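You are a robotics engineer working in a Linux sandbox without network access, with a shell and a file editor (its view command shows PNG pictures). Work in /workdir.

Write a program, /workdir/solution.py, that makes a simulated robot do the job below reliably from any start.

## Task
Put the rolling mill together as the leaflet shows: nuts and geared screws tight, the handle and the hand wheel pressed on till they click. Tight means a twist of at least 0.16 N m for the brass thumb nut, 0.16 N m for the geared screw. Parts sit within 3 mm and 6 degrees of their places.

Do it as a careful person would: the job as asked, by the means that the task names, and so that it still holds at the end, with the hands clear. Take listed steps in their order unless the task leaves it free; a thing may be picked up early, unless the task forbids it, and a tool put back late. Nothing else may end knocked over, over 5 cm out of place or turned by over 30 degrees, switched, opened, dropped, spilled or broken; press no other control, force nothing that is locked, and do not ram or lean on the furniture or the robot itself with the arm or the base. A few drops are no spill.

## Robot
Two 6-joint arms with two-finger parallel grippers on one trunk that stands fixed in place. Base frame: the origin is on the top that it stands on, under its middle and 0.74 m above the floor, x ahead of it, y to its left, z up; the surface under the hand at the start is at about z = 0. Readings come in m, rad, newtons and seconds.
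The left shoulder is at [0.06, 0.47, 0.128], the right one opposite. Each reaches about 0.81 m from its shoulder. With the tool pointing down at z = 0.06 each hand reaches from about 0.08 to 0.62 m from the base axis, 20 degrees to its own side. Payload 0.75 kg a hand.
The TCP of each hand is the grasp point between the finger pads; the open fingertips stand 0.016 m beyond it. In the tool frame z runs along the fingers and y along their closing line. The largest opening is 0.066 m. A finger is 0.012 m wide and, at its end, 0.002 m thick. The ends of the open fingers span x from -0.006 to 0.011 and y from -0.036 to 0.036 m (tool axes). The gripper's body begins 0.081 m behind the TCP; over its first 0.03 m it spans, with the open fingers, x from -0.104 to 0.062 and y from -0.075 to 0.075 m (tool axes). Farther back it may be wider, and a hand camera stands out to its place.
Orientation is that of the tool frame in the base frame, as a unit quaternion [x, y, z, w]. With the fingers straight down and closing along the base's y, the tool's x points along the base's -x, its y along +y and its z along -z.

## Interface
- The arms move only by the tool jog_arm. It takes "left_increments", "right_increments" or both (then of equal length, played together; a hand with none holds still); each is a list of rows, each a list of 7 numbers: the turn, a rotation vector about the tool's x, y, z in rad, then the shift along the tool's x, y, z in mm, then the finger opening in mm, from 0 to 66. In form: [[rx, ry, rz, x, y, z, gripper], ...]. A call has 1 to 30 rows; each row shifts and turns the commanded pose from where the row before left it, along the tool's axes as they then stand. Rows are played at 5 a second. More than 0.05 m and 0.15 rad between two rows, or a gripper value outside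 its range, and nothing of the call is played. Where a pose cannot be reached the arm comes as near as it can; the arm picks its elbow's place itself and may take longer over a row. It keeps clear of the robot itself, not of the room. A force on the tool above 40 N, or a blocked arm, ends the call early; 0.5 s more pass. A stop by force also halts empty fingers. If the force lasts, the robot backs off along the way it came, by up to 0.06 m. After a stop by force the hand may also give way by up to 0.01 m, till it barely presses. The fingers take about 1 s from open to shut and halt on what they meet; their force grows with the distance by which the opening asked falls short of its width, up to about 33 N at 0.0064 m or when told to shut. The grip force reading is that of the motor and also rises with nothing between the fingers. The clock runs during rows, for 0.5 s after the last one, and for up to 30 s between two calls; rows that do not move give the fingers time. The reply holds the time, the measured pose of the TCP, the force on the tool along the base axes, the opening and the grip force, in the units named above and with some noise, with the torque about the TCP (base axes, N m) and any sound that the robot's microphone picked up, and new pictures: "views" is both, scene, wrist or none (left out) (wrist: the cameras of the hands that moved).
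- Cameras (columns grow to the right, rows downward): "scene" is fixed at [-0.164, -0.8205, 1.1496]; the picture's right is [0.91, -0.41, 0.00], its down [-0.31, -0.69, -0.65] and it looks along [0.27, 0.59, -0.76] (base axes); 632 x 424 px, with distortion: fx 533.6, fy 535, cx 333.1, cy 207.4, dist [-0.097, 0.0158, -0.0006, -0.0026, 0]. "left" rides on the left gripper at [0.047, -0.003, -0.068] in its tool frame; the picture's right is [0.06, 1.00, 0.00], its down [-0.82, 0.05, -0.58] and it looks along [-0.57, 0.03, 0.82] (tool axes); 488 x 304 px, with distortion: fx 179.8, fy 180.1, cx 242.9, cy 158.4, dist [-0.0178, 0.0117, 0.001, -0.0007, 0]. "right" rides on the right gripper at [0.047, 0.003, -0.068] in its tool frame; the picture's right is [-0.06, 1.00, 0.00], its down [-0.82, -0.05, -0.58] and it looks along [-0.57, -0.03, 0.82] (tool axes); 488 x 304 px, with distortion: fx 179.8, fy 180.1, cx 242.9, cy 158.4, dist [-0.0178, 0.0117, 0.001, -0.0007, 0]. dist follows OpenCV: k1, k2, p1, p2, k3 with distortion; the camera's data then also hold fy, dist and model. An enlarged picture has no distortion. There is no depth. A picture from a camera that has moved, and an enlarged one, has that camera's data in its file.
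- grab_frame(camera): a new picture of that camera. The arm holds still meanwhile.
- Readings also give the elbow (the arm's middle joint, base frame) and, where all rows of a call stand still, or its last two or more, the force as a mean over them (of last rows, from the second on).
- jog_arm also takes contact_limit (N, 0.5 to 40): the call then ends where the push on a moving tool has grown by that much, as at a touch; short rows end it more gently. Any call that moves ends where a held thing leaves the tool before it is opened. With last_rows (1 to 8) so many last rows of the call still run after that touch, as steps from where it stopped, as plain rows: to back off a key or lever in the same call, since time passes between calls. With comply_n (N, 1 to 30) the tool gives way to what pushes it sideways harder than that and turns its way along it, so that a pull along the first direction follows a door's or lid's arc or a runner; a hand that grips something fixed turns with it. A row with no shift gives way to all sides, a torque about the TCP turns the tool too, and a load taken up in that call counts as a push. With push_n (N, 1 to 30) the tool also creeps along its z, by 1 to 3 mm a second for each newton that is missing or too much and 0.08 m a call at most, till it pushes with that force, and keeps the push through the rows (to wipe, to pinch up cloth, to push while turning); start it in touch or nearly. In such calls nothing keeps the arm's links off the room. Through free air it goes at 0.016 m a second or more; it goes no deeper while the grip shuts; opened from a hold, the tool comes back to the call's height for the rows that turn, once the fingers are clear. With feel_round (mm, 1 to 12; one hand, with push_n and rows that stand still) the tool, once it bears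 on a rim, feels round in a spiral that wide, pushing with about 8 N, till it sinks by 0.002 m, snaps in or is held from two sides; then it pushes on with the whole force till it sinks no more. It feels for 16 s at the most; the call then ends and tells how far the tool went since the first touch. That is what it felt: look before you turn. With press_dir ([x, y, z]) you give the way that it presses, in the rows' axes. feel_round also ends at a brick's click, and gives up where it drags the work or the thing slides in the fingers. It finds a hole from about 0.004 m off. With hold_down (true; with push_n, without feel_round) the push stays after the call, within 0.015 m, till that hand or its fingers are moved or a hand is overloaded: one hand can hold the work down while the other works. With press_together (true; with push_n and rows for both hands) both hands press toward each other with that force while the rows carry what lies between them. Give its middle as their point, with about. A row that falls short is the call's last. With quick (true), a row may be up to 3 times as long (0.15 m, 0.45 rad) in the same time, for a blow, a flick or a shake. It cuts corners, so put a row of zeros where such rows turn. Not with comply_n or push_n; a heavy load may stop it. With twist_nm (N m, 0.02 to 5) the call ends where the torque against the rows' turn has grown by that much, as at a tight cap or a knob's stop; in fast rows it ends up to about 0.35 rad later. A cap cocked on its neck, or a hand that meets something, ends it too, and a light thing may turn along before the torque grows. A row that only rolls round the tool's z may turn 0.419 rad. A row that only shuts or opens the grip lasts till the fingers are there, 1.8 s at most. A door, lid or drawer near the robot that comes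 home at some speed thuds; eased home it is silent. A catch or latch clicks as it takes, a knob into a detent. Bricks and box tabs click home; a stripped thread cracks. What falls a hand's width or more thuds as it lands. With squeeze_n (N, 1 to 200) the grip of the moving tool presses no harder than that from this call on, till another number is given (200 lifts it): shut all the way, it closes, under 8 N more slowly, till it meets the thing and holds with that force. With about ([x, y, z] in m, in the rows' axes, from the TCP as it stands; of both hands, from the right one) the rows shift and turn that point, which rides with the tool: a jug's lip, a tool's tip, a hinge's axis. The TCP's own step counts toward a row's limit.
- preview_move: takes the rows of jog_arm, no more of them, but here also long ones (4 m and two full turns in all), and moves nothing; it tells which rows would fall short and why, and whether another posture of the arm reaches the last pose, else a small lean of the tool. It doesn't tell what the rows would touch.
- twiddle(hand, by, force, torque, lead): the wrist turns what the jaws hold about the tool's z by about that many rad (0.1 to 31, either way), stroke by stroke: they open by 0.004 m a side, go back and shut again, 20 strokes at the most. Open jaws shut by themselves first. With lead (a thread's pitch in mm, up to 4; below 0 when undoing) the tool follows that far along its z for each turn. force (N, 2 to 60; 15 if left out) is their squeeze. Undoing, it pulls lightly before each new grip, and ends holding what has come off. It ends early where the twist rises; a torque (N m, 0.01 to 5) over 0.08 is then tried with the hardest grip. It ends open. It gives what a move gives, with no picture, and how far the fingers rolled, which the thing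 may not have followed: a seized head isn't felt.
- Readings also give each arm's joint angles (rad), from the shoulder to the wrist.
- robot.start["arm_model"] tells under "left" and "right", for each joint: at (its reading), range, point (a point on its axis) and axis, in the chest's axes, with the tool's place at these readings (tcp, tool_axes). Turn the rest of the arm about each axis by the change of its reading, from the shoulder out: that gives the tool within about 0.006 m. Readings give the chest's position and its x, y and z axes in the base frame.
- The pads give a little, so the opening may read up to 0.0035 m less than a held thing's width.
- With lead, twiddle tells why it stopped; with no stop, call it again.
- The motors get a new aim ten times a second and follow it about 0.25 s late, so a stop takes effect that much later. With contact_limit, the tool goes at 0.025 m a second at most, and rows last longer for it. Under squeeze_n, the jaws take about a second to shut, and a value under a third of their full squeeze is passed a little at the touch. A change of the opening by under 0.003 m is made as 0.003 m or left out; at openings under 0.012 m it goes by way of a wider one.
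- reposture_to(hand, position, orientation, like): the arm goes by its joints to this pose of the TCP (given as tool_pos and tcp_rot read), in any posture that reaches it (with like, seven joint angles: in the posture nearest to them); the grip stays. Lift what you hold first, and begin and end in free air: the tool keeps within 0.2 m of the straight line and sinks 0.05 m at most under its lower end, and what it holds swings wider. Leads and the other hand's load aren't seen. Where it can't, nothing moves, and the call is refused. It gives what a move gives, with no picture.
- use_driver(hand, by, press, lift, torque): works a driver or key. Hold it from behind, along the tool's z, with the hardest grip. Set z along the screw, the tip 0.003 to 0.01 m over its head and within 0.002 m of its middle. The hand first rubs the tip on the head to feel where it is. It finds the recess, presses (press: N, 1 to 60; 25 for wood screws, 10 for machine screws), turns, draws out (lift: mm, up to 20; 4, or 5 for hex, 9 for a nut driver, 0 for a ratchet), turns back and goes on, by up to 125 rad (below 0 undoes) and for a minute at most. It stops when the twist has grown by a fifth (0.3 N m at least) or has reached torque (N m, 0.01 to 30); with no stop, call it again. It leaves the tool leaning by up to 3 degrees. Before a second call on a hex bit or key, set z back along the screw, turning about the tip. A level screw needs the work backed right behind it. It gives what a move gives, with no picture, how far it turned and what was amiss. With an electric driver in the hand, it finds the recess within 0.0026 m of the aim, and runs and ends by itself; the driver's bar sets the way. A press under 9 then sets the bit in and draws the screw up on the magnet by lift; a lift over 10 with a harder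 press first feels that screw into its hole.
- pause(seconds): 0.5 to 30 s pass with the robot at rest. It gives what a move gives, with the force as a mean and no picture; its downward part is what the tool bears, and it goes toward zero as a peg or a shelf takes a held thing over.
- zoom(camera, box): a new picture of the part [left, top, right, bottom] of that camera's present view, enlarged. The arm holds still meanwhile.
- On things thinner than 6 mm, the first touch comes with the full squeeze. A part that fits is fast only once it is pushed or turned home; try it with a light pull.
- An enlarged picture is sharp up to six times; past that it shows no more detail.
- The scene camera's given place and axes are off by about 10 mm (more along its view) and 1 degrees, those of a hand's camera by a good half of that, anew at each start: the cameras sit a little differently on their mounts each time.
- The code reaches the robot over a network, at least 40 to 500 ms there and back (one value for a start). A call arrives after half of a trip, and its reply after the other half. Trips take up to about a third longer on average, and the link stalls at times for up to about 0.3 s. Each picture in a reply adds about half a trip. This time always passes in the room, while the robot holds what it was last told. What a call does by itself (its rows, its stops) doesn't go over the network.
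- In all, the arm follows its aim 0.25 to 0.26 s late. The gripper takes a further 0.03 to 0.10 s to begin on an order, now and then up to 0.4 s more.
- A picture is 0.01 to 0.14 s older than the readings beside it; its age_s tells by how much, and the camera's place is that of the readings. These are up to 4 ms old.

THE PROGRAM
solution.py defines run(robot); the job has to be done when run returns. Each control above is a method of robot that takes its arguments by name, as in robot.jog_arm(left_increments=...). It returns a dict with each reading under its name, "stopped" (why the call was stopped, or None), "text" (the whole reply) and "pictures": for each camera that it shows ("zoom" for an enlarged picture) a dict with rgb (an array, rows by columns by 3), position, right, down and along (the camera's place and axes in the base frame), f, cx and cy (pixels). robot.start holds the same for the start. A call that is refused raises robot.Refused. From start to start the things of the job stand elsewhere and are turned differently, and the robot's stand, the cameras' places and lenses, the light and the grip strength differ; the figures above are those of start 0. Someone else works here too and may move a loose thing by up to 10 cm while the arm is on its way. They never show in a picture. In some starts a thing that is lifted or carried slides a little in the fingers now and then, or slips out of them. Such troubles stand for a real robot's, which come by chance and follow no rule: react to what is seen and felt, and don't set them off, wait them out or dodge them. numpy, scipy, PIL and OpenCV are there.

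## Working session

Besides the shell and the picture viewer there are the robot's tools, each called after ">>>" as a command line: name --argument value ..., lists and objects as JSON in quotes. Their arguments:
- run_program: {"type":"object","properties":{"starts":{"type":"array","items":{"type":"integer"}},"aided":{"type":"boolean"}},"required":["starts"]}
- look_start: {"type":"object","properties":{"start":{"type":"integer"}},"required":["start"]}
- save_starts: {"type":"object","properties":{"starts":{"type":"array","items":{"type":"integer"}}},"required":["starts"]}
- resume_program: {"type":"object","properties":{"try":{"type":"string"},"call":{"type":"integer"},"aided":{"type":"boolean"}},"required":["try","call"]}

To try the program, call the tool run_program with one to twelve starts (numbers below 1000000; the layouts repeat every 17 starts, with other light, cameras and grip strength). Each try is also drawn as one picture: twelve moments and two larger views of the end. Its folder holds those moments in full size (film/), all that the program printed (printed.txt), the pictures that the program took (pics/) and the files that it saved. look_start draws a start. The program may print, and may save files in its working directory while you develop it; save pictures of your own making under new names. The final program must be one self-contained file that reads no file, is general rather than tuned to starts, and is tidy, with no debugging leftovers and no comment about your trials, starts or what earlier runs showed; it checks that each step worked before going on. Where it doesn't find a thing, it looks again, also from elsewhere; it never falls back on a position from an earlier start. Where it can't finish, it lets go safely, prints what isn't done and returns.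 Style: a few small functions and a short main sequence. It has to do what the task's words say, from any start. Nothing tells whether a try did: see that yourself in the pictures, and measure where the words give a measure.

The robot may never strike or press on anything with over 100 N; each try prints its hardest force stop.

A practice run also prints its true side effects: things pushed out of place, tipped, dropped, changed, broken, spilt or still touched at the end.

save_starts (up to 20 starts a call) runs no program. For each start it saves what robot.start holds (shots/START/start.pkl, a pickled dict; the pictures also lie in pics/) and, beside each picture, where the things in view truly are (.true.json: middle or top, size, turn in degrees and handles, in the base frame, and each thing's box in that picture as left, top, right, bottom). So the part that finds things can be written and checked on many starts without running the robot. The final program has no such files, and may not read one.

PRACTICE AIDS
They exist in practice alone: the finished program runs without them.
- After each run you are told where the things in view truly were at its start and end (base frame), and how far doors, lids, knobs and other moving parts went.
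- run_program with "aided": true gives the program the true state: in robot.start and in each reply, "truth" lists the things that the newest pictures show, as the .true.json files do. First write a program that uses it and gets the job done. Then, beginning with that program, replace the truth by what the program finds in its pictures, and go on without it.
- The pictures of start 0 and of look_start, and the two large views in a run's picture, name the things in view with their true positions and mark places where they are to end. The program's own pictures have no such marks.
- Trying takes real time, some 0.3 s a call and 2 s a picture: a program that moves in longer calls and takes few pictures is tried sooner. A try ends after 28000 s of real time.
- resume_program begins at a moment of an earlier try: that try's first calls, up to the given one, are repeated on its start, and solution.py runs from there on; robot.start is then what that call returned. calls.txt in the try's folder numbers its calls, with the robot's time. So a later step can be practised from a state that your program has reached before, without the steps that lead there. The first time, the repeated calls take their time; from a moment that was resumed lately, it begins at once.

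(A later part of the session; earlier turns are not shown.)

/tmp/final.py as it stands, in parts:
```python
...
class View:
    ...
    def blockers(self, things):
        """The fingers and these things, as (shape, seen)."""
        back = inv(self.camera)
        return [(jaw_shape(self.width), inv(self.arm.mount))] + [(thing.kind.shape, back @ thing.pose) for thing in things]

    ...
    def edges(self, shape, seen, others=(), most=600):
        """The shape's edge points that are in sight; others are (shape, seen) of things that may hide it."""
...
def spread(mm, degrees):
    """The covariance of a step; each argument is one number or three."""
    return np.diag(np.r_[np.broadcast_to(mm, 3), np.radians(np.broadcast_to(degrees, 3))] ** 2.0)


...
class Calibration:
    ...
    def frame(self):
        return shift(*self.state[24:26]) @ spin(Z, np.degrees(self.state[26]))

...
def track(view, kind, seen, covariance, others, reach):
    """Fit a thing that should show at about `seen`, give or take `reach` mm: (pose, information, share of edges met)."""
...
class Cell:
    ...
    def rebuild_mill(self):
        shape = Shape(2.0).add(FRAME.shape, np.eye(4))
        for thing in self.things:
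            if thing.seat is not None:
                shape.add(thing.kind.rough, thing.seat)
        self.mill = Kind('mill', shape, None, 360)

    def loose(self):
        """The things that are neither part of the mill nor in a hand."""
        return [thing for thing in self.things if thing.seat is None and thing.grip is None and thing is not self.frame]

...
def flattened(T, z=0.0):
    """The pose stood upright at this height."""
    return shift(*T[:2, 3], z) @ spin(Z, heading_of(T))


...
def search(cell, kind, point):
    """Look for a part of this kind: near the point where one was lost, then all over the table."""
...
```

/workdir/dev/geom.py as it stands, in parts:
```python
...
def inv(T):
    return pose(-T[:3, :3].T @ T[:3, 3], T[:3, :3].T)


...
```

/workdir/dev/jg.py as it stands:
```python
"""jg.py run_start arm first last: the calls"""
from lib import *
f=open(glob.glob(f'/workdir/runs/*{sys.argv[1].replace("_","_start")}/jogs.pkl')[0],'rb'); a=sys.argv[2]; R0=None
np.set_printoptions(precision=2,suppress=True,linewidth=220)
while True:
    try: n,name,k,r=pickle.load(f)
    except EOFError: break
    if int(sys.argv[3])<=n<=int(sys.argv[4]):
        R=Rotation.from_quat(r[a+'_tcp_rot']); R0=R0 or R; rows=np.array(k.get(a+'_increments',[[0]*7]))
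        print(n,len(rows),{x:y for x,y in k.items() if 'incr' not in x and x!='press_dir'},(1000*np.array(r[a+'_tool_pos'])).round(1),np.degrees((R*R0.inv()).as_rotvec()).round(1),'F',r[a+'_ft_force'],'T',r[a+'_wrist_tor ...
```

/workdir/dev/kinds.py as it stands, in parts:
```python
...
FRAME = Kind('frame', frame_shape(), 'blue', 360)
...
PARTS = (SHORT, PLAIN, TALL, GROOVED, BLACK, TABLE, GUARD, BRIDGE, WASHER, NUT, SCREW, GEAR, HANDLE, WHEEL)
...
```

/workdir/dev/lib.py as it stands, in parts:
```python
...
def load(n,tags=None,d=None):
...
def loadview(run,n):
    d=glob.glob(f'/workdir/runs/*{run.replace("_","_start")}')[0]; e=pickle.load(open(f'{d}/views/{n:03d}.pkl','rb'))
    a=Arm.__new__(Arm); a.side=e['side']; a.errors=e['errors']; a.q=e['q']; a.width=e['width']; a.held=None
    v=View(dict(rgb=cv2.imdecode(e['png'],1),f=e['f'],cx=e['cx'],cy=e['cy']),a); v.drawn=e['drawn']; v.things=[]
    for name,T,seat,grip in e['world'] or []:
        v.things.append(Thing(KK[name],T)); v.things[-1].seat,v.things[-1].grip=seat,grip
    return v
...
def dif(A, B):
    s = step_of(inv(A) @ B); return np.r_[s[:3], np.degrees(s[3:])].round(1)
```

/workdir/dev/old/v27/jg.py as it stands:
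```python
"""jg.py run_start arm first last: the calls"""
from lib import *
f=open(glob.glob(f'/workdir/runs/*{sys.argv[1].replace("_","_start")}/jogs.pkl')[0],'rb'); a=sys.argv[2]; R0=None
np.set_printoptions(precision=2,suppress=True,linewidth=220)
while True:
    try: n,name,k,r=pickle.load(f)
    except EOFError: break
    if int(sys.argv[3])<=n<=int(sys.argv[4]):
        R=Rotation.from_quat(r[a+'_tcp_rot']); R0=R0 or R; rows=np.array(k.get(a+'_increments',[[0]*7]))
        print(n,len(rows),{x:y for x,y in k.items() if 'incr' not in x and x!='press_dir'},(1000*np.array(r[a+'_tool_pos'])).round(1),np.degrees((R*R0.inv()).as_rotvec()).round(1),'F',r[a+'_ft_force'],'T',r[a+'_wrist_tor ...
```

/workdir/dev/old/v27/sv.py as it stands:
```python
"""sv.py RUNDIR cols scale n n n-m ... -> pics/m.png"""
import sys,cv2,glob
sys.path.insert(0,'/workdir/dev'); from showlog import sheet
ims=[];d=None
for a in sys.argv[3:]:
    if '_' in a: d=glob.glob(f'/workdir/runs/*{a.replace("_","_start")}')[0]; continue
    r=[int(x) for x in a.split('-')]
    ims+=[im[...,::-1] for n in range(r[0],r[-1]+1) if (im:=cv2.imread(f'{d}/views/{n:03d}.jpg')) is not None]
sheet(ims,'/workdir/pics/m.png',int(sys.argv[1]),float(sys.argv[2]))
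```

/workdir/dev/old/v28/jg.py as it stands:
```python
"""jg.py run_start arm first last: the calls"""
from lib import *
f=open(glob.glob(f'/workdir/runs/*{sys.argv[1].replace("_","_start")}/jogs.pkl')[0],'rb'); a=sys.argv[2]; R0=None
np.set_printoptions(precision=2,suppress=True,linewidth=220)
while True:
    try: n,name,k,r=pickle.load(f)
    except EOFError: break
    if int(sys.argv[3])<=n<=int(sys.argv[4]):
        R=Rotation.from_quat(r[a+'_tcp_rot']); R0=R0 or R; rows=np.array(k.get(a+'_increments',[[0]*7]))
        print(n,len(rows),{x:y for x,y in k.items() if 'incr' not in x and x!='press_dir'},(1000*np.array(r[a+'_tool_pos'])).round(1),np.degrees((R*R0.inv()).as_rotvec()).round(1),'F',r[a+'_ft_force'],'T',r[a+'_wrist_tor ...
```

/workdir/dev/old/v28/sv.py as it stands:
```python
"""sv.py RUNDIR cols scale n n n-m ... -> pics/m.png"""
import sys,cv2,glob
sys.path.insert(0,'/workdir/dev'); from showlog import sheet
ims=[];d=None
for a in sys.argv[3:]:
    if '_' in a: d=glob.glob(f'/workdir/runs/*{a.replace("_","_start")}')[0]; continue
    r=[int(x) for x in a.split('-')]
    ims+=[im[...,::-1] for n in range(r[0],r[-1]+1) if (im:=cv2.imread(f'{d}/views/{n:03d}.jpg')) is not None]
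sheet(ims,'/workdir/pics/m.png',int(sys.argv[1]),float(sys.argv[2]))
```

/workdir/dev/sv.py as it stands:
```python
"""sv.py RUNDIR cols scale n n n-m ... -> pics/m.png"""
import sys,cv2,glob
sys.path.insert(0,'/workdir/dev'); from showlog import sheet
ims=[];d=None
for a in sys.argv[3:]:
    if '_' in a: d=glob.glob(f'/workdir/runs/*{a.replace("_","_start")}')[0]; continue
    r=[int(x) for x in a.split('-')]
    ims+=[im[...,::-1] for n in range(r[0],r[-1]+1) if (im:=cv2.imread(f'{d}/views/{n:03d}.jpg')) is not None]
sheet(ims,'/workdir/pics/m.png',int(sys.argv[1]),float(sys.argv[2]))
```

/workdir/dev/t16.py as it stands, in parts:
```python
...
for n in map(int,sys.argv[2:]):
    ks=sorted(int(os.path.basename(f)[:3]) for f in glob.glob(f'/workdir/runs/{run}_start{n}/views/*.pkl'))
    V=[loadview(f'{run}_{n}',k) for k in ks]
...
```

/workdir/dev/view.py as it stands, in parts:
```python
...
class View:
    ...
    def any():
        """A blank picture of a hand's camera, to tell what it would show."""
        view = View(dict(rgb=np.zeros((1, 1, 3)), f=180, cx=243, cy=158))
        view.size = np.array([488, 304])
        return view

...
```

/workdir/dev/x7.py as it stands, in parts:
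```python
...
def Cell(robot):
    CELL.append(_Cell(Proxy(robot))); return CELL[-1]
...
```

```bash
cd /workdir/dev; awk '/STEP 18/{f=1} f' ../runs/028_start55/out.txt | grep -av guesses | cut -c1-200 | head -90
```

```text
[857 1720s v227] STEP 18
[857 1720s v227] PLAN handle [ 335. -456.    9.] right 6.9 w 17 tilt 15 75 drop 4.5 direct 
[859 1728s v228]   identify handle ('handle', 0.93, array([0.83, 1.2 , 0.11]), 90)
[864 1735s v229]   at part 0.86 [ 0.6  0.3 -0.  -0.2  0.1 -0.1] [ 0.2  0.4 -2.3]
[865 1737s v229]   gripped 16.8 of 17 force 33.2
[867 1739s v230]   in hand 0.76 16.8 [ 0.1 -1.1  0.4  0.2  0.9  0.1]
[872 1750s v232]   look True mill 0.72 [-2.8 -0.5  0.3  0.2  0.1  0.1] load 0.73 [-0.1  0.1 -0.1  0.1 -0.1 -0. ] [ 1.76 -1.12 19.22]
[873 1753s v232]   near [-0.66  0.58 14.34] 0.47
[874 1756s v232]   sink [0.96 0.67 3.54] to 3 [-0.5  1.3  4. ]
[879 1762s v234]   inspect 0.83 [ 0.24 -0.21  0.06] [ 0.1  0.  -1.5]
[882 1770s v235]   over right 0.81 [ 0.  -1.3 -0.2 -0.9 -2.4 -0. ]
[884 1770s v237]   handle turn -1.3 0.85 0.42
[887 1778s v237]    > jog_arm 
[887 1778s v237]   pressed 12 [316.84  -9.45 214.03] [ 2.7  2.6 15.2] False
[888 1780s v237]    > jog_arm 
[888 1780s v237]   pressed 16 [316.68  -9.48 213.96] [ 1.9  2.7 18.7] False
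[889 1782s v237]    > jog_arm 
[889 1782s v237]   pressed 20 [316.9   -9.92 213.2 ] [ 0.8  1.8 21.7] False
[890 1784s v237]    > jog_arm heard: snap
[890 1784s v237]   pressed 24 [316.09  -9.98 213.01] [-0.7 -2.7 25.2] True
[894 1789s v239]   wide look [0.71, 0.65, 0.66, 0.34, 0.72, 0.7] [ 0.6  1.1 -0.5 -0.1  0.1 -0.3]
[900 1798s v243]   wide look [0.73, 0.74, 0.7, 0.7, 0.46, 0.73] [ 1.7  0.5 -0.7 -0.1 -0.  -1. ]
[906 1807s v247]   wide look [0.76, 0.74, 0.74, 0.71, 0.44, 0.46] [ 0.5  1.4 -0.5 -0.1 -0.  -0.7]
[909 1813s v249] MISHAP the handle is not in the mill [304. -59. 282.]
[918 1850s v252]   identify handle ('handle', 0.6, array([ -6.96, -31.35, -35.03]), 0)
[918 1850s v252] odd handle [([267.0, 51.0, 31.0], 0.69, 120), ([308.0, -96.0, 35.0], 0.58, 138), ([344.0, 42.0, 13.0], 0.6, 0), ([354.0, 79.0, 30.0], 0.56, 80), ([267.0, 48.0, 33.0], 0.52, 92)]
[918 1850s v252] search 0 [('handle', [344.0, 42.0, 13.0], 0.6, 0)]
[918 1850s v252] no plan handle [344.  42.  13.] 0
[925 1895s v255]   identify handle ('handle', 0.21, array([6.16, 7.05, 3.43]), 92)
[925 1895s v255] odd handle [([330.0, 71.0, 13.0], 0.67, 82), ([338.0, 51.0, 34.0], 0.7, 96), ([333.0, -102.0, 43.0], 0.21, 89), ([295.0, 71.0, 24.0], 0.57, 94), ([334.0, -111.0, 34.0], 0.59, 93)]
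[925 1895s v255] search 0 []
[931 1914s v257] odd handle [([332.0, -98.0, 43.0], 0.6, 89), ([273.0, 20.0, 14.0], 0.6, 103), ([332.0, 73.0, 17.0], 0.52, 65), ([270.0, 43.0, 12.0], 0.5, 105), ([330.0, 72.0, 12.0], 0.46, 72)]
[931 1914s v257] search 1 []
[992 2034s v287] odd handle [([352.0, 37.0, 28.0], 0.59, 73), ([328.0, 77.0, 29.0], 0.53, 26), ([257.0, -385.0, 17.0], 0.51, 96), ([354.0, 37.0, 32.0], 0.52, 92), ([352.0, 37.0, 31.0], 0.53, 74)]
[992 2034s v287] survey 1 [('hand wheel', [257.0, -377.0, 37.0], np.float64(0.88), 89)] missing ['handle']
[1050 2149s v315] odd handle [([334.0, 75.0, 17.0], 0.45, 139), ([275.0, -369.0, 24.0], 0.45, 62), ([252.0, -364.0, 16.0], 0.41, 126), ([312.0, -87.0, 50.0], 0.39, 98), ([254.0, -364.0, 22.0], 0.36, 4
[1050 2149s v315] survey 2 [('hand wheel', [258.0, -376.0, 37.0], np.float64(0.85), 90)] missing ['handle']
[1112 2269s v345] odd handle [([255.0, -391.0, 37.0], 0.49, 101), ([260.0, -391.0, 35.0], 0.49, 92), ([259.0, -391.0, 25.0], 0.46, 107), ([347.0, 78.0, 50.0], 0.46, 99), ([258.0, -393.0, 33.0], 0.37, 
[1112 2269s v345] survey 3 [('hand wheel', [257.0, -376.0, 37.0], np.float64(0.84), 92)] missing ['handle']
[1112 2269s v345] none known
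[1112 2269s v345] FAILED 18
[1112 2269s v345] checkpoint 18
[1112 2269s v345] cpu 180.1
[1116 2306s v345] END 0 0
```

```bash
cd /workdir/dev; cat > t30.py <<'E'
import re,glob,sys,collections,numpy as np
S=collections.defaultdict(list)
for run in sys.argv[1:]:
  for d in glob.glob(f'/workdir/runs/{run}_start*'):
    k=None
    for l in open(d+'/out.txt',errors='ignore'):
        m=re.search(r'STEP (\d+)',l)
        if m: k=int(m[1])
        m=re.search(r'look .*mill (\d\.\d+)',l)
        if m: S[k].append(float(m[1]))
        if 'wide look' in l and k!=10: print(d[-12:],k,l[:140].strip())
for k in sorted(S): print(k,len(S[k]),np.sort(S[k])[:5],np.median(S[k]))
E
python t30.py 027 028; for n in 51 58 66 54 57 59 60 62 65 52 53 55; do echo "== $n"; grep -aE "MISHAP|SLIP|FAILED|no plan|none known|END|Error|sprang|  back" ../runs/028_start$n/out.txt | cut -c1-150; done
```

```text
/027_start49 0 [98 200s v44]   wide look 0.42
/027_start49 0 [102 203s v47]   wide look 0.37
/027_start49 0 [117 237s v51]   wide look 0.48
/027_start49 0 [157 333s v64]   wide look 0.39
/027_start49 0 [161 336s v67]   wide look 0.35
/027_start49 0 [177 372s v71]   wide look 0.44
/027_start49 0 [206 428s v80]   wide look 0.43
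/027_start49 0 [210 430s v83]   wide look 0.33
/027_start49 0 [225 464s v87]   wide look 0.48
/027_start49 0 [253 518s v96]   wide look 0.29
/027_start49 0 [257 521s v99]   wide look 0.28
/027_start49 0 [267 547s v103]   wide look 0.29
/027_start49 0 [277 573s v107]   wide look 0.3
/027_start49 0 [291 604s v111]   wide look 0.27
/027_start49 0 [324 691s v121]   wide look 0.29
/027_start49 0 [328 693s v124]   wide look 0.27
/027_start49 0 [340 722s v128]   wide look 0.25
/027_start49 0 [355 754s v132]   wide look 0.27
/027_start49 0 [369 783s v136]   wide look 0.26
/027_start49 0 [408 878s v146]   wide look 0.42
/027_start49 0 [412 880s v149]   wide look 0.37
/027_start49 0 [424 902s v152]   wide look 0.44
/027_start38 17 [868 1570s v208]   wide look 0.68
/027_start34 15 [642 1184s v183]   wide look 0.23
/027_start34 15 [650 1195s v186]   wide look 0.23
/027_start34 15 [654 1201s v189]   wide look 0.49
/027_start34 15 [658 1206s v192]   wide look 0.36
/027_start34 15 [697 1306s v204]   wide look 0.26
/027_start34 15 [705 1320s v207]   wide look 0.23
/027_start34 15 [709 1325s v210]   wide look 0.73
/027_start34 18 [974 1858s v259]   wide look 0.68
/027_start46 18 [903 1738s v243]   wide look 0.78
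/027_start36 18 [824 1536s v214]   wide look 0.66
/027_start35 18 [843 1774s v222]   wide look 0.65
/028_start55 17 [845 1698s v219]   wide look [0.66, 0.66, 0.43, 0.33, 0.64, 0.61] [-2.6 -2.7 -0.2 -0.3  0.4  0.6]
/028_start55 17 [851 1710s v223]   wide look [0.64, 0.65, 0.43, 0.37, 0.42, 0.64] [-4.  -0.3 -0.8 -0.1 -0.2  0.6]
/028_start55 18 [894 1789s v239]   wide look [0.71, 0.65, 0.66, 0.34, 0.72, 0.7] [ 0.6  1.1 -0.5 -0.1  0.1 -0.3]
/028_start55 18 [900 1798s v243]   wide look [0.73, 0.74, 0.7, 0.7, 0.46, 0.73] [ 1.7  0.5 -0.7 -0.1 -0.  -1. ]
/028_start55 18 [906 1807s v247]   wide look [0.76, 0.74, 0.74, 0.71, 0.44, 0.46] [ 0.5  1.4 -0.5 -0.1 -0.  -0.7]
0 66 [0.1  0.11 0.12 0.12 0.12] 0.77
1 46 [0.69 0.72 0.72 0.73 0.74] 0.775
2 45 [0.66 0.7  0.71 0.73 0.73] 0.79
3 44 [0.6  0.61 0.61 0.61 0.64] 0.715
4 44 [0.61 0.64 0.64 0.64 0.66] 0.74
5 44 [0.72 0.72 0.72 0.73 0.73] 0.78
6 44 [0.61 0.61 0.61 0.62 0.64] 0.705
7 44 [0.54 0.58 0.59 0.61 0.61] 0.69
8 45 [0.53 0.54 0.57 0.6  0.6 ] 0.69
9 44 [0.51 0.65 0.67 0.67 0.7 ] 0.83
10 13 [0.48 0.54 0.57 0.59 0.6 ] 0.65
11 15 [0.72 0.79 0.8  0.81 0.83] 0.88
12 16 [0.66 0.67 0.69 0.72 0.74] 0.8
13 14 [0.68 0.7  0.73 0.75 0.75] 0.77
14 14 [0.61 0.64 0.72 0.72 0.72] 0.76
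15 17 [0.08 0.11 0.64 0.71 0.71] 0.77
16 14 [0.63 0.67 0.69 0.69 0.72] 0.73
17 13 [0.52 0.55 0.58 0.59 0.6 ] 0.62
18 13 [0.54 0.56 0.62 0.7  0.71] 0.72
19 14 [0.74 0.75 0.76 0.77 0.77] 0.8
== 51
[115 258s v50] MISHAP the short bearing slipped out of the fingers [195. 527.  51.]
[309 662s v121] MISHAP the feed table is not where it was [ 387. -431.   96.]
[366 786s v138] MISHAP the gear guard slipped out of the fingers [270. 412. 138.]
[380 817s v142] MISHAP the gear guard slipped out of the fingers [268. 411. 139.]
[455 967s v168]   sprang [-0.5  6.7  0.3 -0.1  0.  -0.6]
[460 975s v168]   back [ 1.4 -2.8 -0.4  0.1  0.6  0.2] [ 0.9 -1.6  2.7]
[989 1966s v244]   sprang [-5.2  6.  -2.  -0.2 -1.1  0.1]
[992 1970s v244]   back [ 0.3  0.5 -0.8  0.1  0.2 -0.3] [-0.4 -1.1  0.1]
[1000 1987s v246] END 0 0
== 58
[268 575s v109]   sprang [ 1.4 -6.5 -0.8  1.4 -0.6  0.3]
[273 584s v109]   back [-17.6   9.3   0.4  -0.3  -0.5  -1.3] [-3.2  0.3  0.9]
[840 1684s v197] MISHAP the brass gear slipped out of the fingers [ 249. -404.   57.]
[933 1879s v224]   sprang [-5.4  5.4 -1.4 -0.2 -0.8 -0.4]
[936 1884s v224]   back [ 0.7  1.3 -0.2 -0.2  0.1 -0.2] [-1.1 -1.4 -0.8]
[944 1899s v226] END 0 0
== 66
[360 737s v145] MISHAP the bridge is not in the mill [263. -60. 261.]
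[557 1171s v239] none known
[557 1171s v239] FAILED 10
[561 1208s v239] END 0 0
== 54
[205 422s v82] SLIP [-387.77  306.65  128.74]
[205 422s v82] MISHAP the tall bearing slipped out of the fingers [605. 381. 220.]
[223 457s v87] MISHAP the tall bearing slipped out of the fingers [622. 362. 353.]
[312 631s v119] SLIP [-214.22  -39.05   77.08]
[312 631s v119] MISHAP the pressure block slipped out of the fingers [261. 205. 195.]
[333 683s v125]   sprang [-0.9  6.2  0.7 -0.4 -0.1 -0.4]
[334 684s v125]   back [ 0.3 -0.1  0.2  0.2  0.1 -0.5] [ 0.9 -2.2 -2.6]
[463 937s v175] MISHAP the bridge is not in the mill [290. -48. 263.]
[664 1354s v270] none known
[664 1354s v270] FAILED 10
[668 1390s v270] END 0 0
== 57
[91 214s v41] MISHAP the hand does not get to the short bearing [212. 492.  44.]
[106 256s v45] MISHAP the hand does not get to the short bearing [210. 493.  46.]
[136 334s v53] MISHAP the short bearing is not where it was [172.   1.  50.]
[421 918s v162] MISHAP the bridge is not in the mill [277. -62. 262.]
[624 1382s v258] none known
[624 1382s v258] FAILED 10
[628 1419s v258] END 0 0
== 59
[236 434s v95] MISHAP the pressure block slipped out of the fingers [135. 174.  67.]
[390 712s v154] MISHAP the bridge is not in the mill [236. -47. 251.]
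[584 1098s v247] none known
[584 1098s v247] FAILED 10
[588 1134s v247] END 0 0
== 60
[392 722s v152]   sprang [ 0.2  5.3 -0.3 -0.4 -0.1 -0.4]
[393 724s v152]   back [ 1.  -0.   0.4  0.   0.3 -0.2] [-2.8 -4.9  1.2]
[716 1267s v187] MISHAP the geared screw slipped out of the fingers [ 344. -222.  110.]
[910 1606s v224]   sprang [-5.4  5.8 -1.5  0.  -0.6  0.5]
[913 1611s v224]   back [ 0.2 -0.  -1.4 -0.  -0.2 -0.6] [ 0.6 -0.3  0.5]
[921 1626s v226] END 0 0
== 62
[181 354s v76]   sprang [-2.4  5.9  1.3 -0.9  0.4 -0.3]
[182 355s v76]   back [ 2.  -0.2 -0.4 -0.4  0.4 -0.1] [-0.7  0.9 -2.9]
[272 524s v107]   sprang [ 7.6 -6.5  1.   0.2  0.2  1. ]
[277 532s v107]   back [-3.9  3.8 -0.6 -0.3 -0.1 -0.3] [-2.3  5.8  1.7]
[467 881s v192] MISHAP the bridge is not in the mill [269.  80. 280.]
[667 1266s v287] none known
[667 1266s v287] FAILED 10
[671 1303s v287] END 0 0
== 65
[374 780s v154] MISHAP the bridge is not in the mill [232. -17. 272.]
[575 1253s v249] none known
[575 1253s v249] FAILED 10
[579 1291s v249] END 0 0
== 52
[237 515s v100]   sprang [ 3.9 -3.6 -0.2  0.3 -0.4  0.6]
[238 516s v100]   back [-0.8 -0.5 -0.9  0.3  0.2 -0.2] [-1.9  3.9 -1.5]
[355 754s v145] MISHAP the bridge is not in the mill [285. -62. 263.]
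[555 1217s v240] none known
[555 1217s v240] FAILED 10
[559 1254s v240] END 0 0
== 53
[381 802s v154] MISHAP the bridge is not in the mill [270. -53. 259.]
[582 1268s v249] none known
[582 1268s v249] FAILED 10
[586 1306s v249] END 0 0
== 55
[287 624s v112]   sprang [-0.5  5.2  1.8 -0.2  0.2  0.7]
[288 625s v112]   back [ 0.  -0.8  0.6 -0.1 -0.   0.2] [ 0.1  1.5 -1.3]
[440 928s v169]   sprang [ 0.1 -7.1 -0.2  0.1  0.   1. ]
[442 931s v169]   back [-1.1 -1.8 -0.3  0.2 -0.4 -0.1] [ 2.1 -1.2  2.7]
[840 1692s v217]   sprang [-1.1 -5.2  0.2  0.1 -0.2  0.3]
[841 1693s v217]   back [-0.7 -1.8 -0.1 -0.1 -0.2  0.4] [-0.4 -1.9 -1.2]
[909 1813s v249] MISHAP the handle is not in the mill [304. -59. 282.]
[918 1850s v252] no plan handle [344.  42.  13.] 0
[1112 2269s v345] none known
[1112 2269s v345] FAILED 18
[1116 2306s v345] END 0 0
```

```bash
cd /workdir/dev; export OMP_NUM_THREADS=1 OPENBLAS_NUM_THREADS=1; for n in 51 58 60; do awk '/STEP 19/{f=1} f' ../runs/028_start$n/out.txt | grep -aE "inspect|pop|snap" | cut -c1-190; done; python jg.py 028_58 left 266 276 | cut -c1-200; awk '/STEP 17/{f=1} /STEP 18/{f=0} f' ../runs/028_start55/out.txt | grep -av guesses | cut -c1-200 | tail -12;  python sv.py 3 0.8 028_55 236-244
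```

```text
[986 1962s v244]    > jog_arm heard: snap
[996 1977s v246]   inspect 0.89 [-0.8  -0.62  0.25] [0.2 0.1 0. ]
[926 1870s v224]    > jog_arm heard: snap
[940 1889s v226]   inspect 0.91 [-0.3  -0.17 -0.15] [0.5 0.2 0. ]
[907 1603s v224]    > jog_arm heard: snap
[917 1618s v226]   inspect 0.89 [-0.59 -0.2  -0.09] [0.5 0.2 0. ]
266 7 {'contact_limit': 16} [305.6 -11.9 137.6] [0. 0. 0.] F [0.5, -0.5, 0.4] T [0.06, 0.08, -0.02] q [ 1.17  0.66  0.9  -0.2   1.54  1.18] 0.0288 
267 5 {'contact_limit': 16} [306.6 -12.8 121.3] [ 0.3 -0.1 -0.4] F [0.1, 0.5, 1.1] T [0.11, 0.05, -0.03] q [ 1.17  0.67  0.93 -0.2   1.5   1.18] 0.0288 
268 2 {} [304.9 -19.5 121.8] [-1.  -0.6 -1. ] F [3.5, -7.9, -0.4] T [-0.17, -0.09, -0.11] q [ 1.18  0.67  0.93 -0.2   1.47  1.18] 0.0428 
269 4 {} [304.5 -19.4 121.7] [-0.8 -0.4 -1.8] F [3.9, -11.9, 2.2] T [-0.21, -0.16, -0.04] q [ 1.18  0.67  0.93 -0.2   1.48  1.17] 0.0428 
270 4 {} [303.6 -18.  122.5] [-0.6 -0.3 -1.2] F [6.3, -17.8, -4.2] T [-0.49, -0.21, -0.15] q [ 1.18  0.67  0.93 -0.2   1.49  1.18] 0.041 
271 4 {} [295.3 -18.2 121.4] [ 0.1  0.4 -1.1] F [3.8, -19.6, -1.0] T [-0.53, -0.36, -0.25] q [ 1.19  0.67  0.93 -0.19  1.5   1.19] 0.0418 
272 5 {} [292.4 -10.9 120.1] [ 1.9  1.  -0.4] F [-5.1, -6.9, 6.5] T [0.13, 0.01, 0.11] q [ 1.19  0.67  0.94 -0.2   1.53  1.2 ] 0.0443 
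273 6 {} [324.2  -3.6 123.6] [ 0.5 -0.6  1. ] F [-3.2, 0.3, 0.9] T [-0.03, 0.12, -0.02] q [ 1.14  0.67  0.94 -0.21  1.5   1.17] 0.0454 
274 6 {} [334.3   6.3 152.9] [ 1.5 -0.7  2.8] F [0.1, 0.4, -1.4] T [-0.12, -0.05, 0.01] q [ 1.12  0.67  0.84 -0.22  1.61  1.16] 0.0446 
275 7 {} [273.3  -7.2 200.9] [ -1.6 -17.6  -1.3] F [0.1, -6.4, 0.7] T [0.01, 0.06, -0.01] q [ 1.33  0.48  1.06 -0.5   1.49  1.34] 0.0446 
[832 1674s v215]   in hand 0.85 17.0 [ 0.  -0.4  0.8 -0.4 -0.   0. ]
[836 1683s v217]   look True mill 0.55 [ 0.   0.  -0.5  0.3 -0.5  0.1] load 0.86 [-0.   0.1  0.3 -0.   0.  -0. ] [ 0.48  0.9  23.7 ]
[837 1686s v217]   near [ 0.72  0.87 13.86] 0.18
[838 1688s v217]   sink [ 0.18 -0.78  3.69] to 3 [ 2.2  2.4 -1.7]
[839 1690s v217]   sink [-0.25 -0.51  0.71] to -1.5 [1.2 1.2 7.5]
[840 1692s v217]   sprang [-1.1 -5.2  0.2  0.1 -0.2  0.3]
[841 1693s v217]   back [-0.7 -1.8 -0.1 -0.1 -0.2  0.4] [-0.4 -1.9 -1.2]
[845 1698s v219]   wide look [0.66, 0.66, 0.43, 0.33, 0.64, 0.61] [-2.6 -2.7 -0.2 -0.3  0.4  0.6]
[851 1710s v223]   wide look [0.64, 0.65, 0.43, 0.37, 0.42, 0.64] [-4.  -0.3 -0.8 -0.1 -0.2  0.6]
[857 1720s v227]   inspect 0.81 [-1.4  -0.54  0.54] [ 0.2 -0.1  0. ]
[857 1720s v227] checkpoint 17
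[857 1720s v227] cpu 5.2
```

View /workdir/dev/pics/m.png

```text
The path /workdir/dev/pics/m.png does not exist. Please provide a valid path.
```

```bash
cd /workdir/dev; cat sv.py; ls -la /workdir/pics/m.png; ls ../runs/028_start55/views | sed -n 470,480p
```

```text
"""sv.py RUNDIR cols scale n n n-m ... -> pics/m.png"""
import sys,cv2,glob
sys.path.insert(0,'/workdir/dev'); from showlog import sheet
ims=[];d=None
for a in sys.argv[3:]:
    if '_' in a: d=glob.glob(f'/workdir/runs/*{a.replace("_","_start")}')[0]; continue
    r=[int(x) for x in a.split('-')]
    ims+=[im[...,::-1] for n in range(r[0],r[-1]+1) if (im:=cv2.imread(f'{d}/views/{n:03d}.jpg')) is not None]
sheet(ims,'/workdir/pics/m.png',int(sys.argv[1]),float(sys.argv[2]))
-rw-r--r-- 1 agent agent 2495568 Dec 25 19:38 /workdir/pics/m.png
235.pkl
236.jpg
236.pkl
237.jpg
237.pkl
238.jpg
238.pkl
239.jpg
239.pkl
240.jpg
240.pkl
```

View /workdir/pics/m.png

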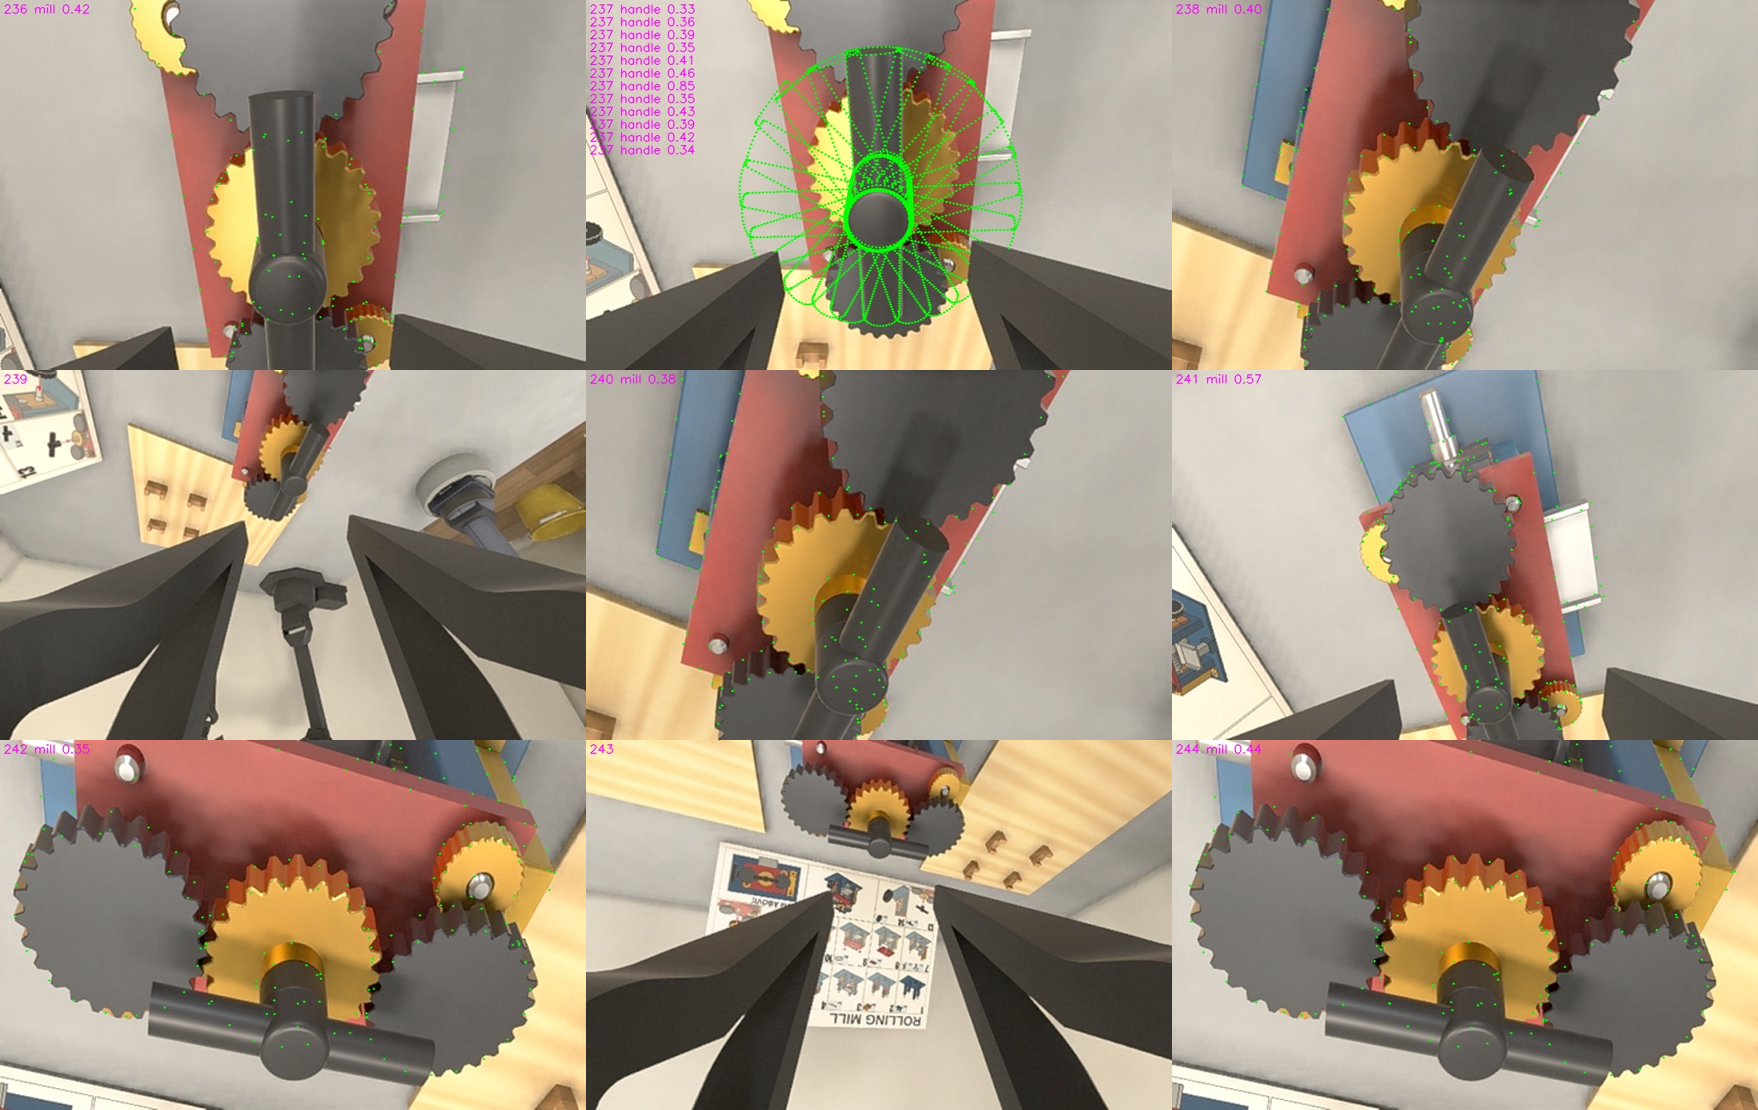

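```bash
cd /workdir/dev; export OMP_NUM_THREADS=1 OPENBLAS_NUM_THREADS=1; cat > t31.py <<'E'
"""mill shares in the saved views, without and with the new part as a hider"""
from lib import *
import collections
for run in sys.argv[1:]:
    d=glob.glob(f'/workdir/runs/*{run.replace("_","_start")}')[0]; out=[]
    for f in sorted(glob.glob(d+'/views/*.pkl')):
        e=pickle.load(open(f,'rb'))
        if not e['drawn'] or e['drawn'][0][0]!='mill' or e['drawn'][0][2]>0.56 or any(w[3] is not None for w in e['world']): continue
        n=int(f[-7:-4]); v=loadview(run,n); c=Cell.__new__(Cell); c.things=v.things; c.frame=[t for t in v.things if t.kind is FRAME][0]; c.rebuild_mill()
        back=inv(v.camera); flat=flattened(c.frame.pose)
        near=[t for t in c.loose() if t.kind in PARTS and np.linalg.norm(t.middle-c.frame.middle)<130]
        seen,_,share=track(v,c.mill,back@flat,spread((2.5,2.5,1.5),(0.4,0.4,1)),v.blockers(near),10)
        out.append(f"v{n}/{sum(t.seat is not None for t in v.things)}: {e['drawn'][0][2]:.2f}->{share:.2f} d{np.linalg.norm(dif(seen,e['drawn'][0][1])[:3]):.1f} n{len(v.edges(c.mill.shape,seen,v.blockers(near))[0])}")
    print(run,'; '.join(out),flush=True)
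E
python t31.py 028_55 028_66 028_51 028_58 028_60 028_53 & python t31.py 028_62 027_35 027_36 027_38 027_46 028_65; wait
```

```text
028_62 v108/6: 0.53->0.60 d0.1 n321; v147/7: 0.55->0.61 d0.0 n294; v172/10: 0.36->0.62 d0.5 n155; v174/10: 0.38->0.68 d0.5 n152; v175/10: 0.35->0.78 d0.2 n113; v177/10: 0.20->0.80 d19.1 n113; v178/10: 0.41->0.76 d0.1 n168; v179/10: 0.31->0.83 d0.4 n81; v181/10: 0.26->0.82 d82.2 n88; v182/10: 0.36->0.69 d0.6 n122; v184/10: 0.36->0.73 d0.6 n122; v185/10: 0.43->0.78 d0.2 n168; v186/10: 0.35->0.89 d0.2 n88; v188/10: 0.13->0.86 d152.6 n177; v189/10: 0.29->0.68 d0.2 n110; v191/10: 0.23->0.73 d20.0 n110; v192/10: 0.44->0.78 d0.2 n164
027_35 v108/6: 0.56->0.62 d0.0 n287; v117/7: 0.52->0.57 d0.0 n269; v143/10: 0.20->0.85 d0.2 n59; v189/15: 0.52->0.58 d0.2 n154; v207/17: 0.49->0.63 d0.5 n115; v214/18: 0.46->0.49 d0.1 n293; v217/18: 0.55->0.67 d0.2 n91; v221/18: 0.40->0.44 d0.8 n153
028_55 v76/3: 0.54->0.57 d0.0 n445; v107/6: 0.49->0.53 d0.0 n318; v145/10: 0.38->0.78 d0.1 n140; v147/10: 0.29->0.79 d1.9 n146; v148/10: 0.37->0.81 d0.2 n122; v150/10: 0.36->0.79 d0.1 n121; v151/10: 0.35->0.76 d0.3 n130; v153/10: 0.34->0.74 d1.3 n129; v154/10: 0.47->0.79 d0.4 n164; v155/10: 0.41->0.76 d0.1 n153; v208/16: 0.40->0.59 d0.3 n101; v218/17: 0.33->0.47 d0.3 n120; v220/17: 0.35->0.46 d1.7 n124; v222/17: 0.38->0.45 d0.3 n122; v224/17: 0.35->0.41 d1.9 n125; v226/17: 0.43->0.46 d0.3 n123; v233/18: 0.46->0.51 d0.2 n294; v236/18: 0.42->0.52 d0.4 n111; v238/18: 0.40->0.55 d0.1 n144; v240/18: 0.38->0.53 d0.7 n142; v242/18: 0.35->0.45 d0.6 n167; v244/18: 0.44->0.43 d1.5 n159; v246/18: 0.39->0.39 d1.3 n159; v248/18: 0.36->0.39 d0.3 n165
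027_36 v136/10: 0.21->0.87 d0.8 n53; v189/16: 0.48->0.61 d0.2 n145; v200/17: 0.41->0.42 d1.2 n134; v208/18: 0.42->0.52 d1.6 n289; v211/18: 0.46->0.52 d2.2 n110; v213/18: 0.40->0.46 d0.2 n151
028_66 v101/6: 0.53->0.58 d0.1 n327; v134/10: 0.35->0.88 d0.2 n88; v136/10: 0.13->0.92 d149.1 n83; v137/10: 0.42->0.81 d0.5 n144; v138/10: 0.38->0.72 d0.2 n131; v140/10: 0.34->0.72 d1.0 n134; v141/10: 0.42->0.80 d0.3 n150; v142/10: 0.36->0.71 d0.3 n129; v144/10: 0.31->0.70 d0.8 n130; v145/10: 0.43->0.83 d0.5 n152
027_38 v142/10: 0.34->0.65 d0.6 n141; v196/16: 0.42->0.64 d0.0 n105; v207/17: 0.39->0.43 d0.1 n127; v215/18: 0.44->0.51 d0.2 n289; v218/18: 0.44->0.54 d1.7 n105; v220/18: 0.41->0.54 d0.5 n139
028_51 v158/10: 0.24->0.93 d1.4 n55; v160/10: 0.14->0.98 d87.4 n50; v161/10: 0.40->0.79 d0.3 n140; v162/10: 0.41->0.69 d0.1 n142; v224/17: 0.55->0.59 d0.0 n138; v231/18: 0.40->0.46 d0.5 n289; v234/18: 0.45->0.59 d0.3 n108; v236/18: 0.52->0.59 d0.2 n108; v238/18: 0.45->0.51 d0.7 n154
027_46 v152/10: 0.22->0.93 d0.6 n56; v218/16: 0.53->0.67 d0.1 n146; v228/17: 0.45->0.56 d0.7 n155; v235/18: 0.43->0.50 d0.9 n284; v238/18: 0.50->0.66 d1.1 n113; v240/18: 0.55->0.66 d0.4 n105; v242/18: 0.39->0.47 d0.5 n163
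028_58 v101/6: 0.56->0.61 d0.1 n299; v135/10: 0.22->0.84 d0.6 n57; v137/10: 0.12->0.89 d49.1 n56; v138/10: 0.46->0.86 d0.2 n143; v139/10: 0.41->0.80 d0.2 n130; v191/16: 0.56->0.70 d0.1 n129; v213/18: 0.49->0.51 d0.4 n280; v216/18: 0.49->0.61 d0.9 n106; v218/18: 0.47->0.54 d0.9 n171
028_65 v101/6: 0.55->0.63 d0.0 n292; v110/7: 0.55->0.60 d0.0 n269; v134/10: 0.22->0.81 d0.2 n58; v136/10: 0.22->0.81 d2.0 n62; v137/10: 0.39->0.70 d0.3 n156; v139/10: 0.39->0.73 d1.2 n165; v140/10: 0.52->0.68 d0.1 n247; v141/10: 0.22->0.83 d0.6 n61; v143/10: 0.16->0.81 d122.5 n53; v144/10: 0.39->0.71 d0.2 n157; v146/10: 0.22->0.72 d14.0 n158; v147/10: 0.52->0.67 d0.1 n249; v148/10: 0.25->0.78 d0.6 n58; v150/10: 0.15->0.76 d38.2 n55; v151/10: 0.40->0.68 d0.2 n157; v153/10: 0.42->0.71 d1.1 n156; v154/10: 0.53->0.70 d0.1 n243
028_60 v134/10: 0.20->0.94 d0.9 n53; v136/10: 0.16->0.83 d68.1 n53; v137/10: 0.48->0.82 d0.0 n158; v138/10: 0.47->0.72 d0.3 n151; v205/17: 0.51->0.56 d0.1 n149; v212/18: 0.47->0.50 d0.2 n283; v215/18: 0.47->0.66 d1.3 n107; v217/18: 0.48->0.54 d0.9 n160
028_53 v77/3: 0.56->0.59 d0.1 n427; v104/6: 0.46->0.51 d0.0 n293; v113/7: 0.44->0.45 d0.0 n271; v122/8: 0.51->0.53 d0.0 n316; v137/10: 0.25->0.88 d0.1 n58; v139/10: 0.15->0.94 d163.2 n48; v140/10: 0.39->0.67 d1.0 n168; v142/10: 0.23->0.68 d10.4 n168; v143/10: 0.51->0.71 d0.0 n246; v144/10: 0.23->0.89 d0.2 n56; v146/10: 0.16->0.91 d125.5 n50; v147/10: 0.39->0.71 d0.8 n158; v149/10: 0.24->0.72 d9.5 n159; v150/10: 0.48->0.67 d0.0 n241; v151/10: 0.26->0.90 d0.1 n58; v153/10: 0.16->0.93 d104.3 n55; v154/10: 0.40->0.74 d1.3 n160
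```

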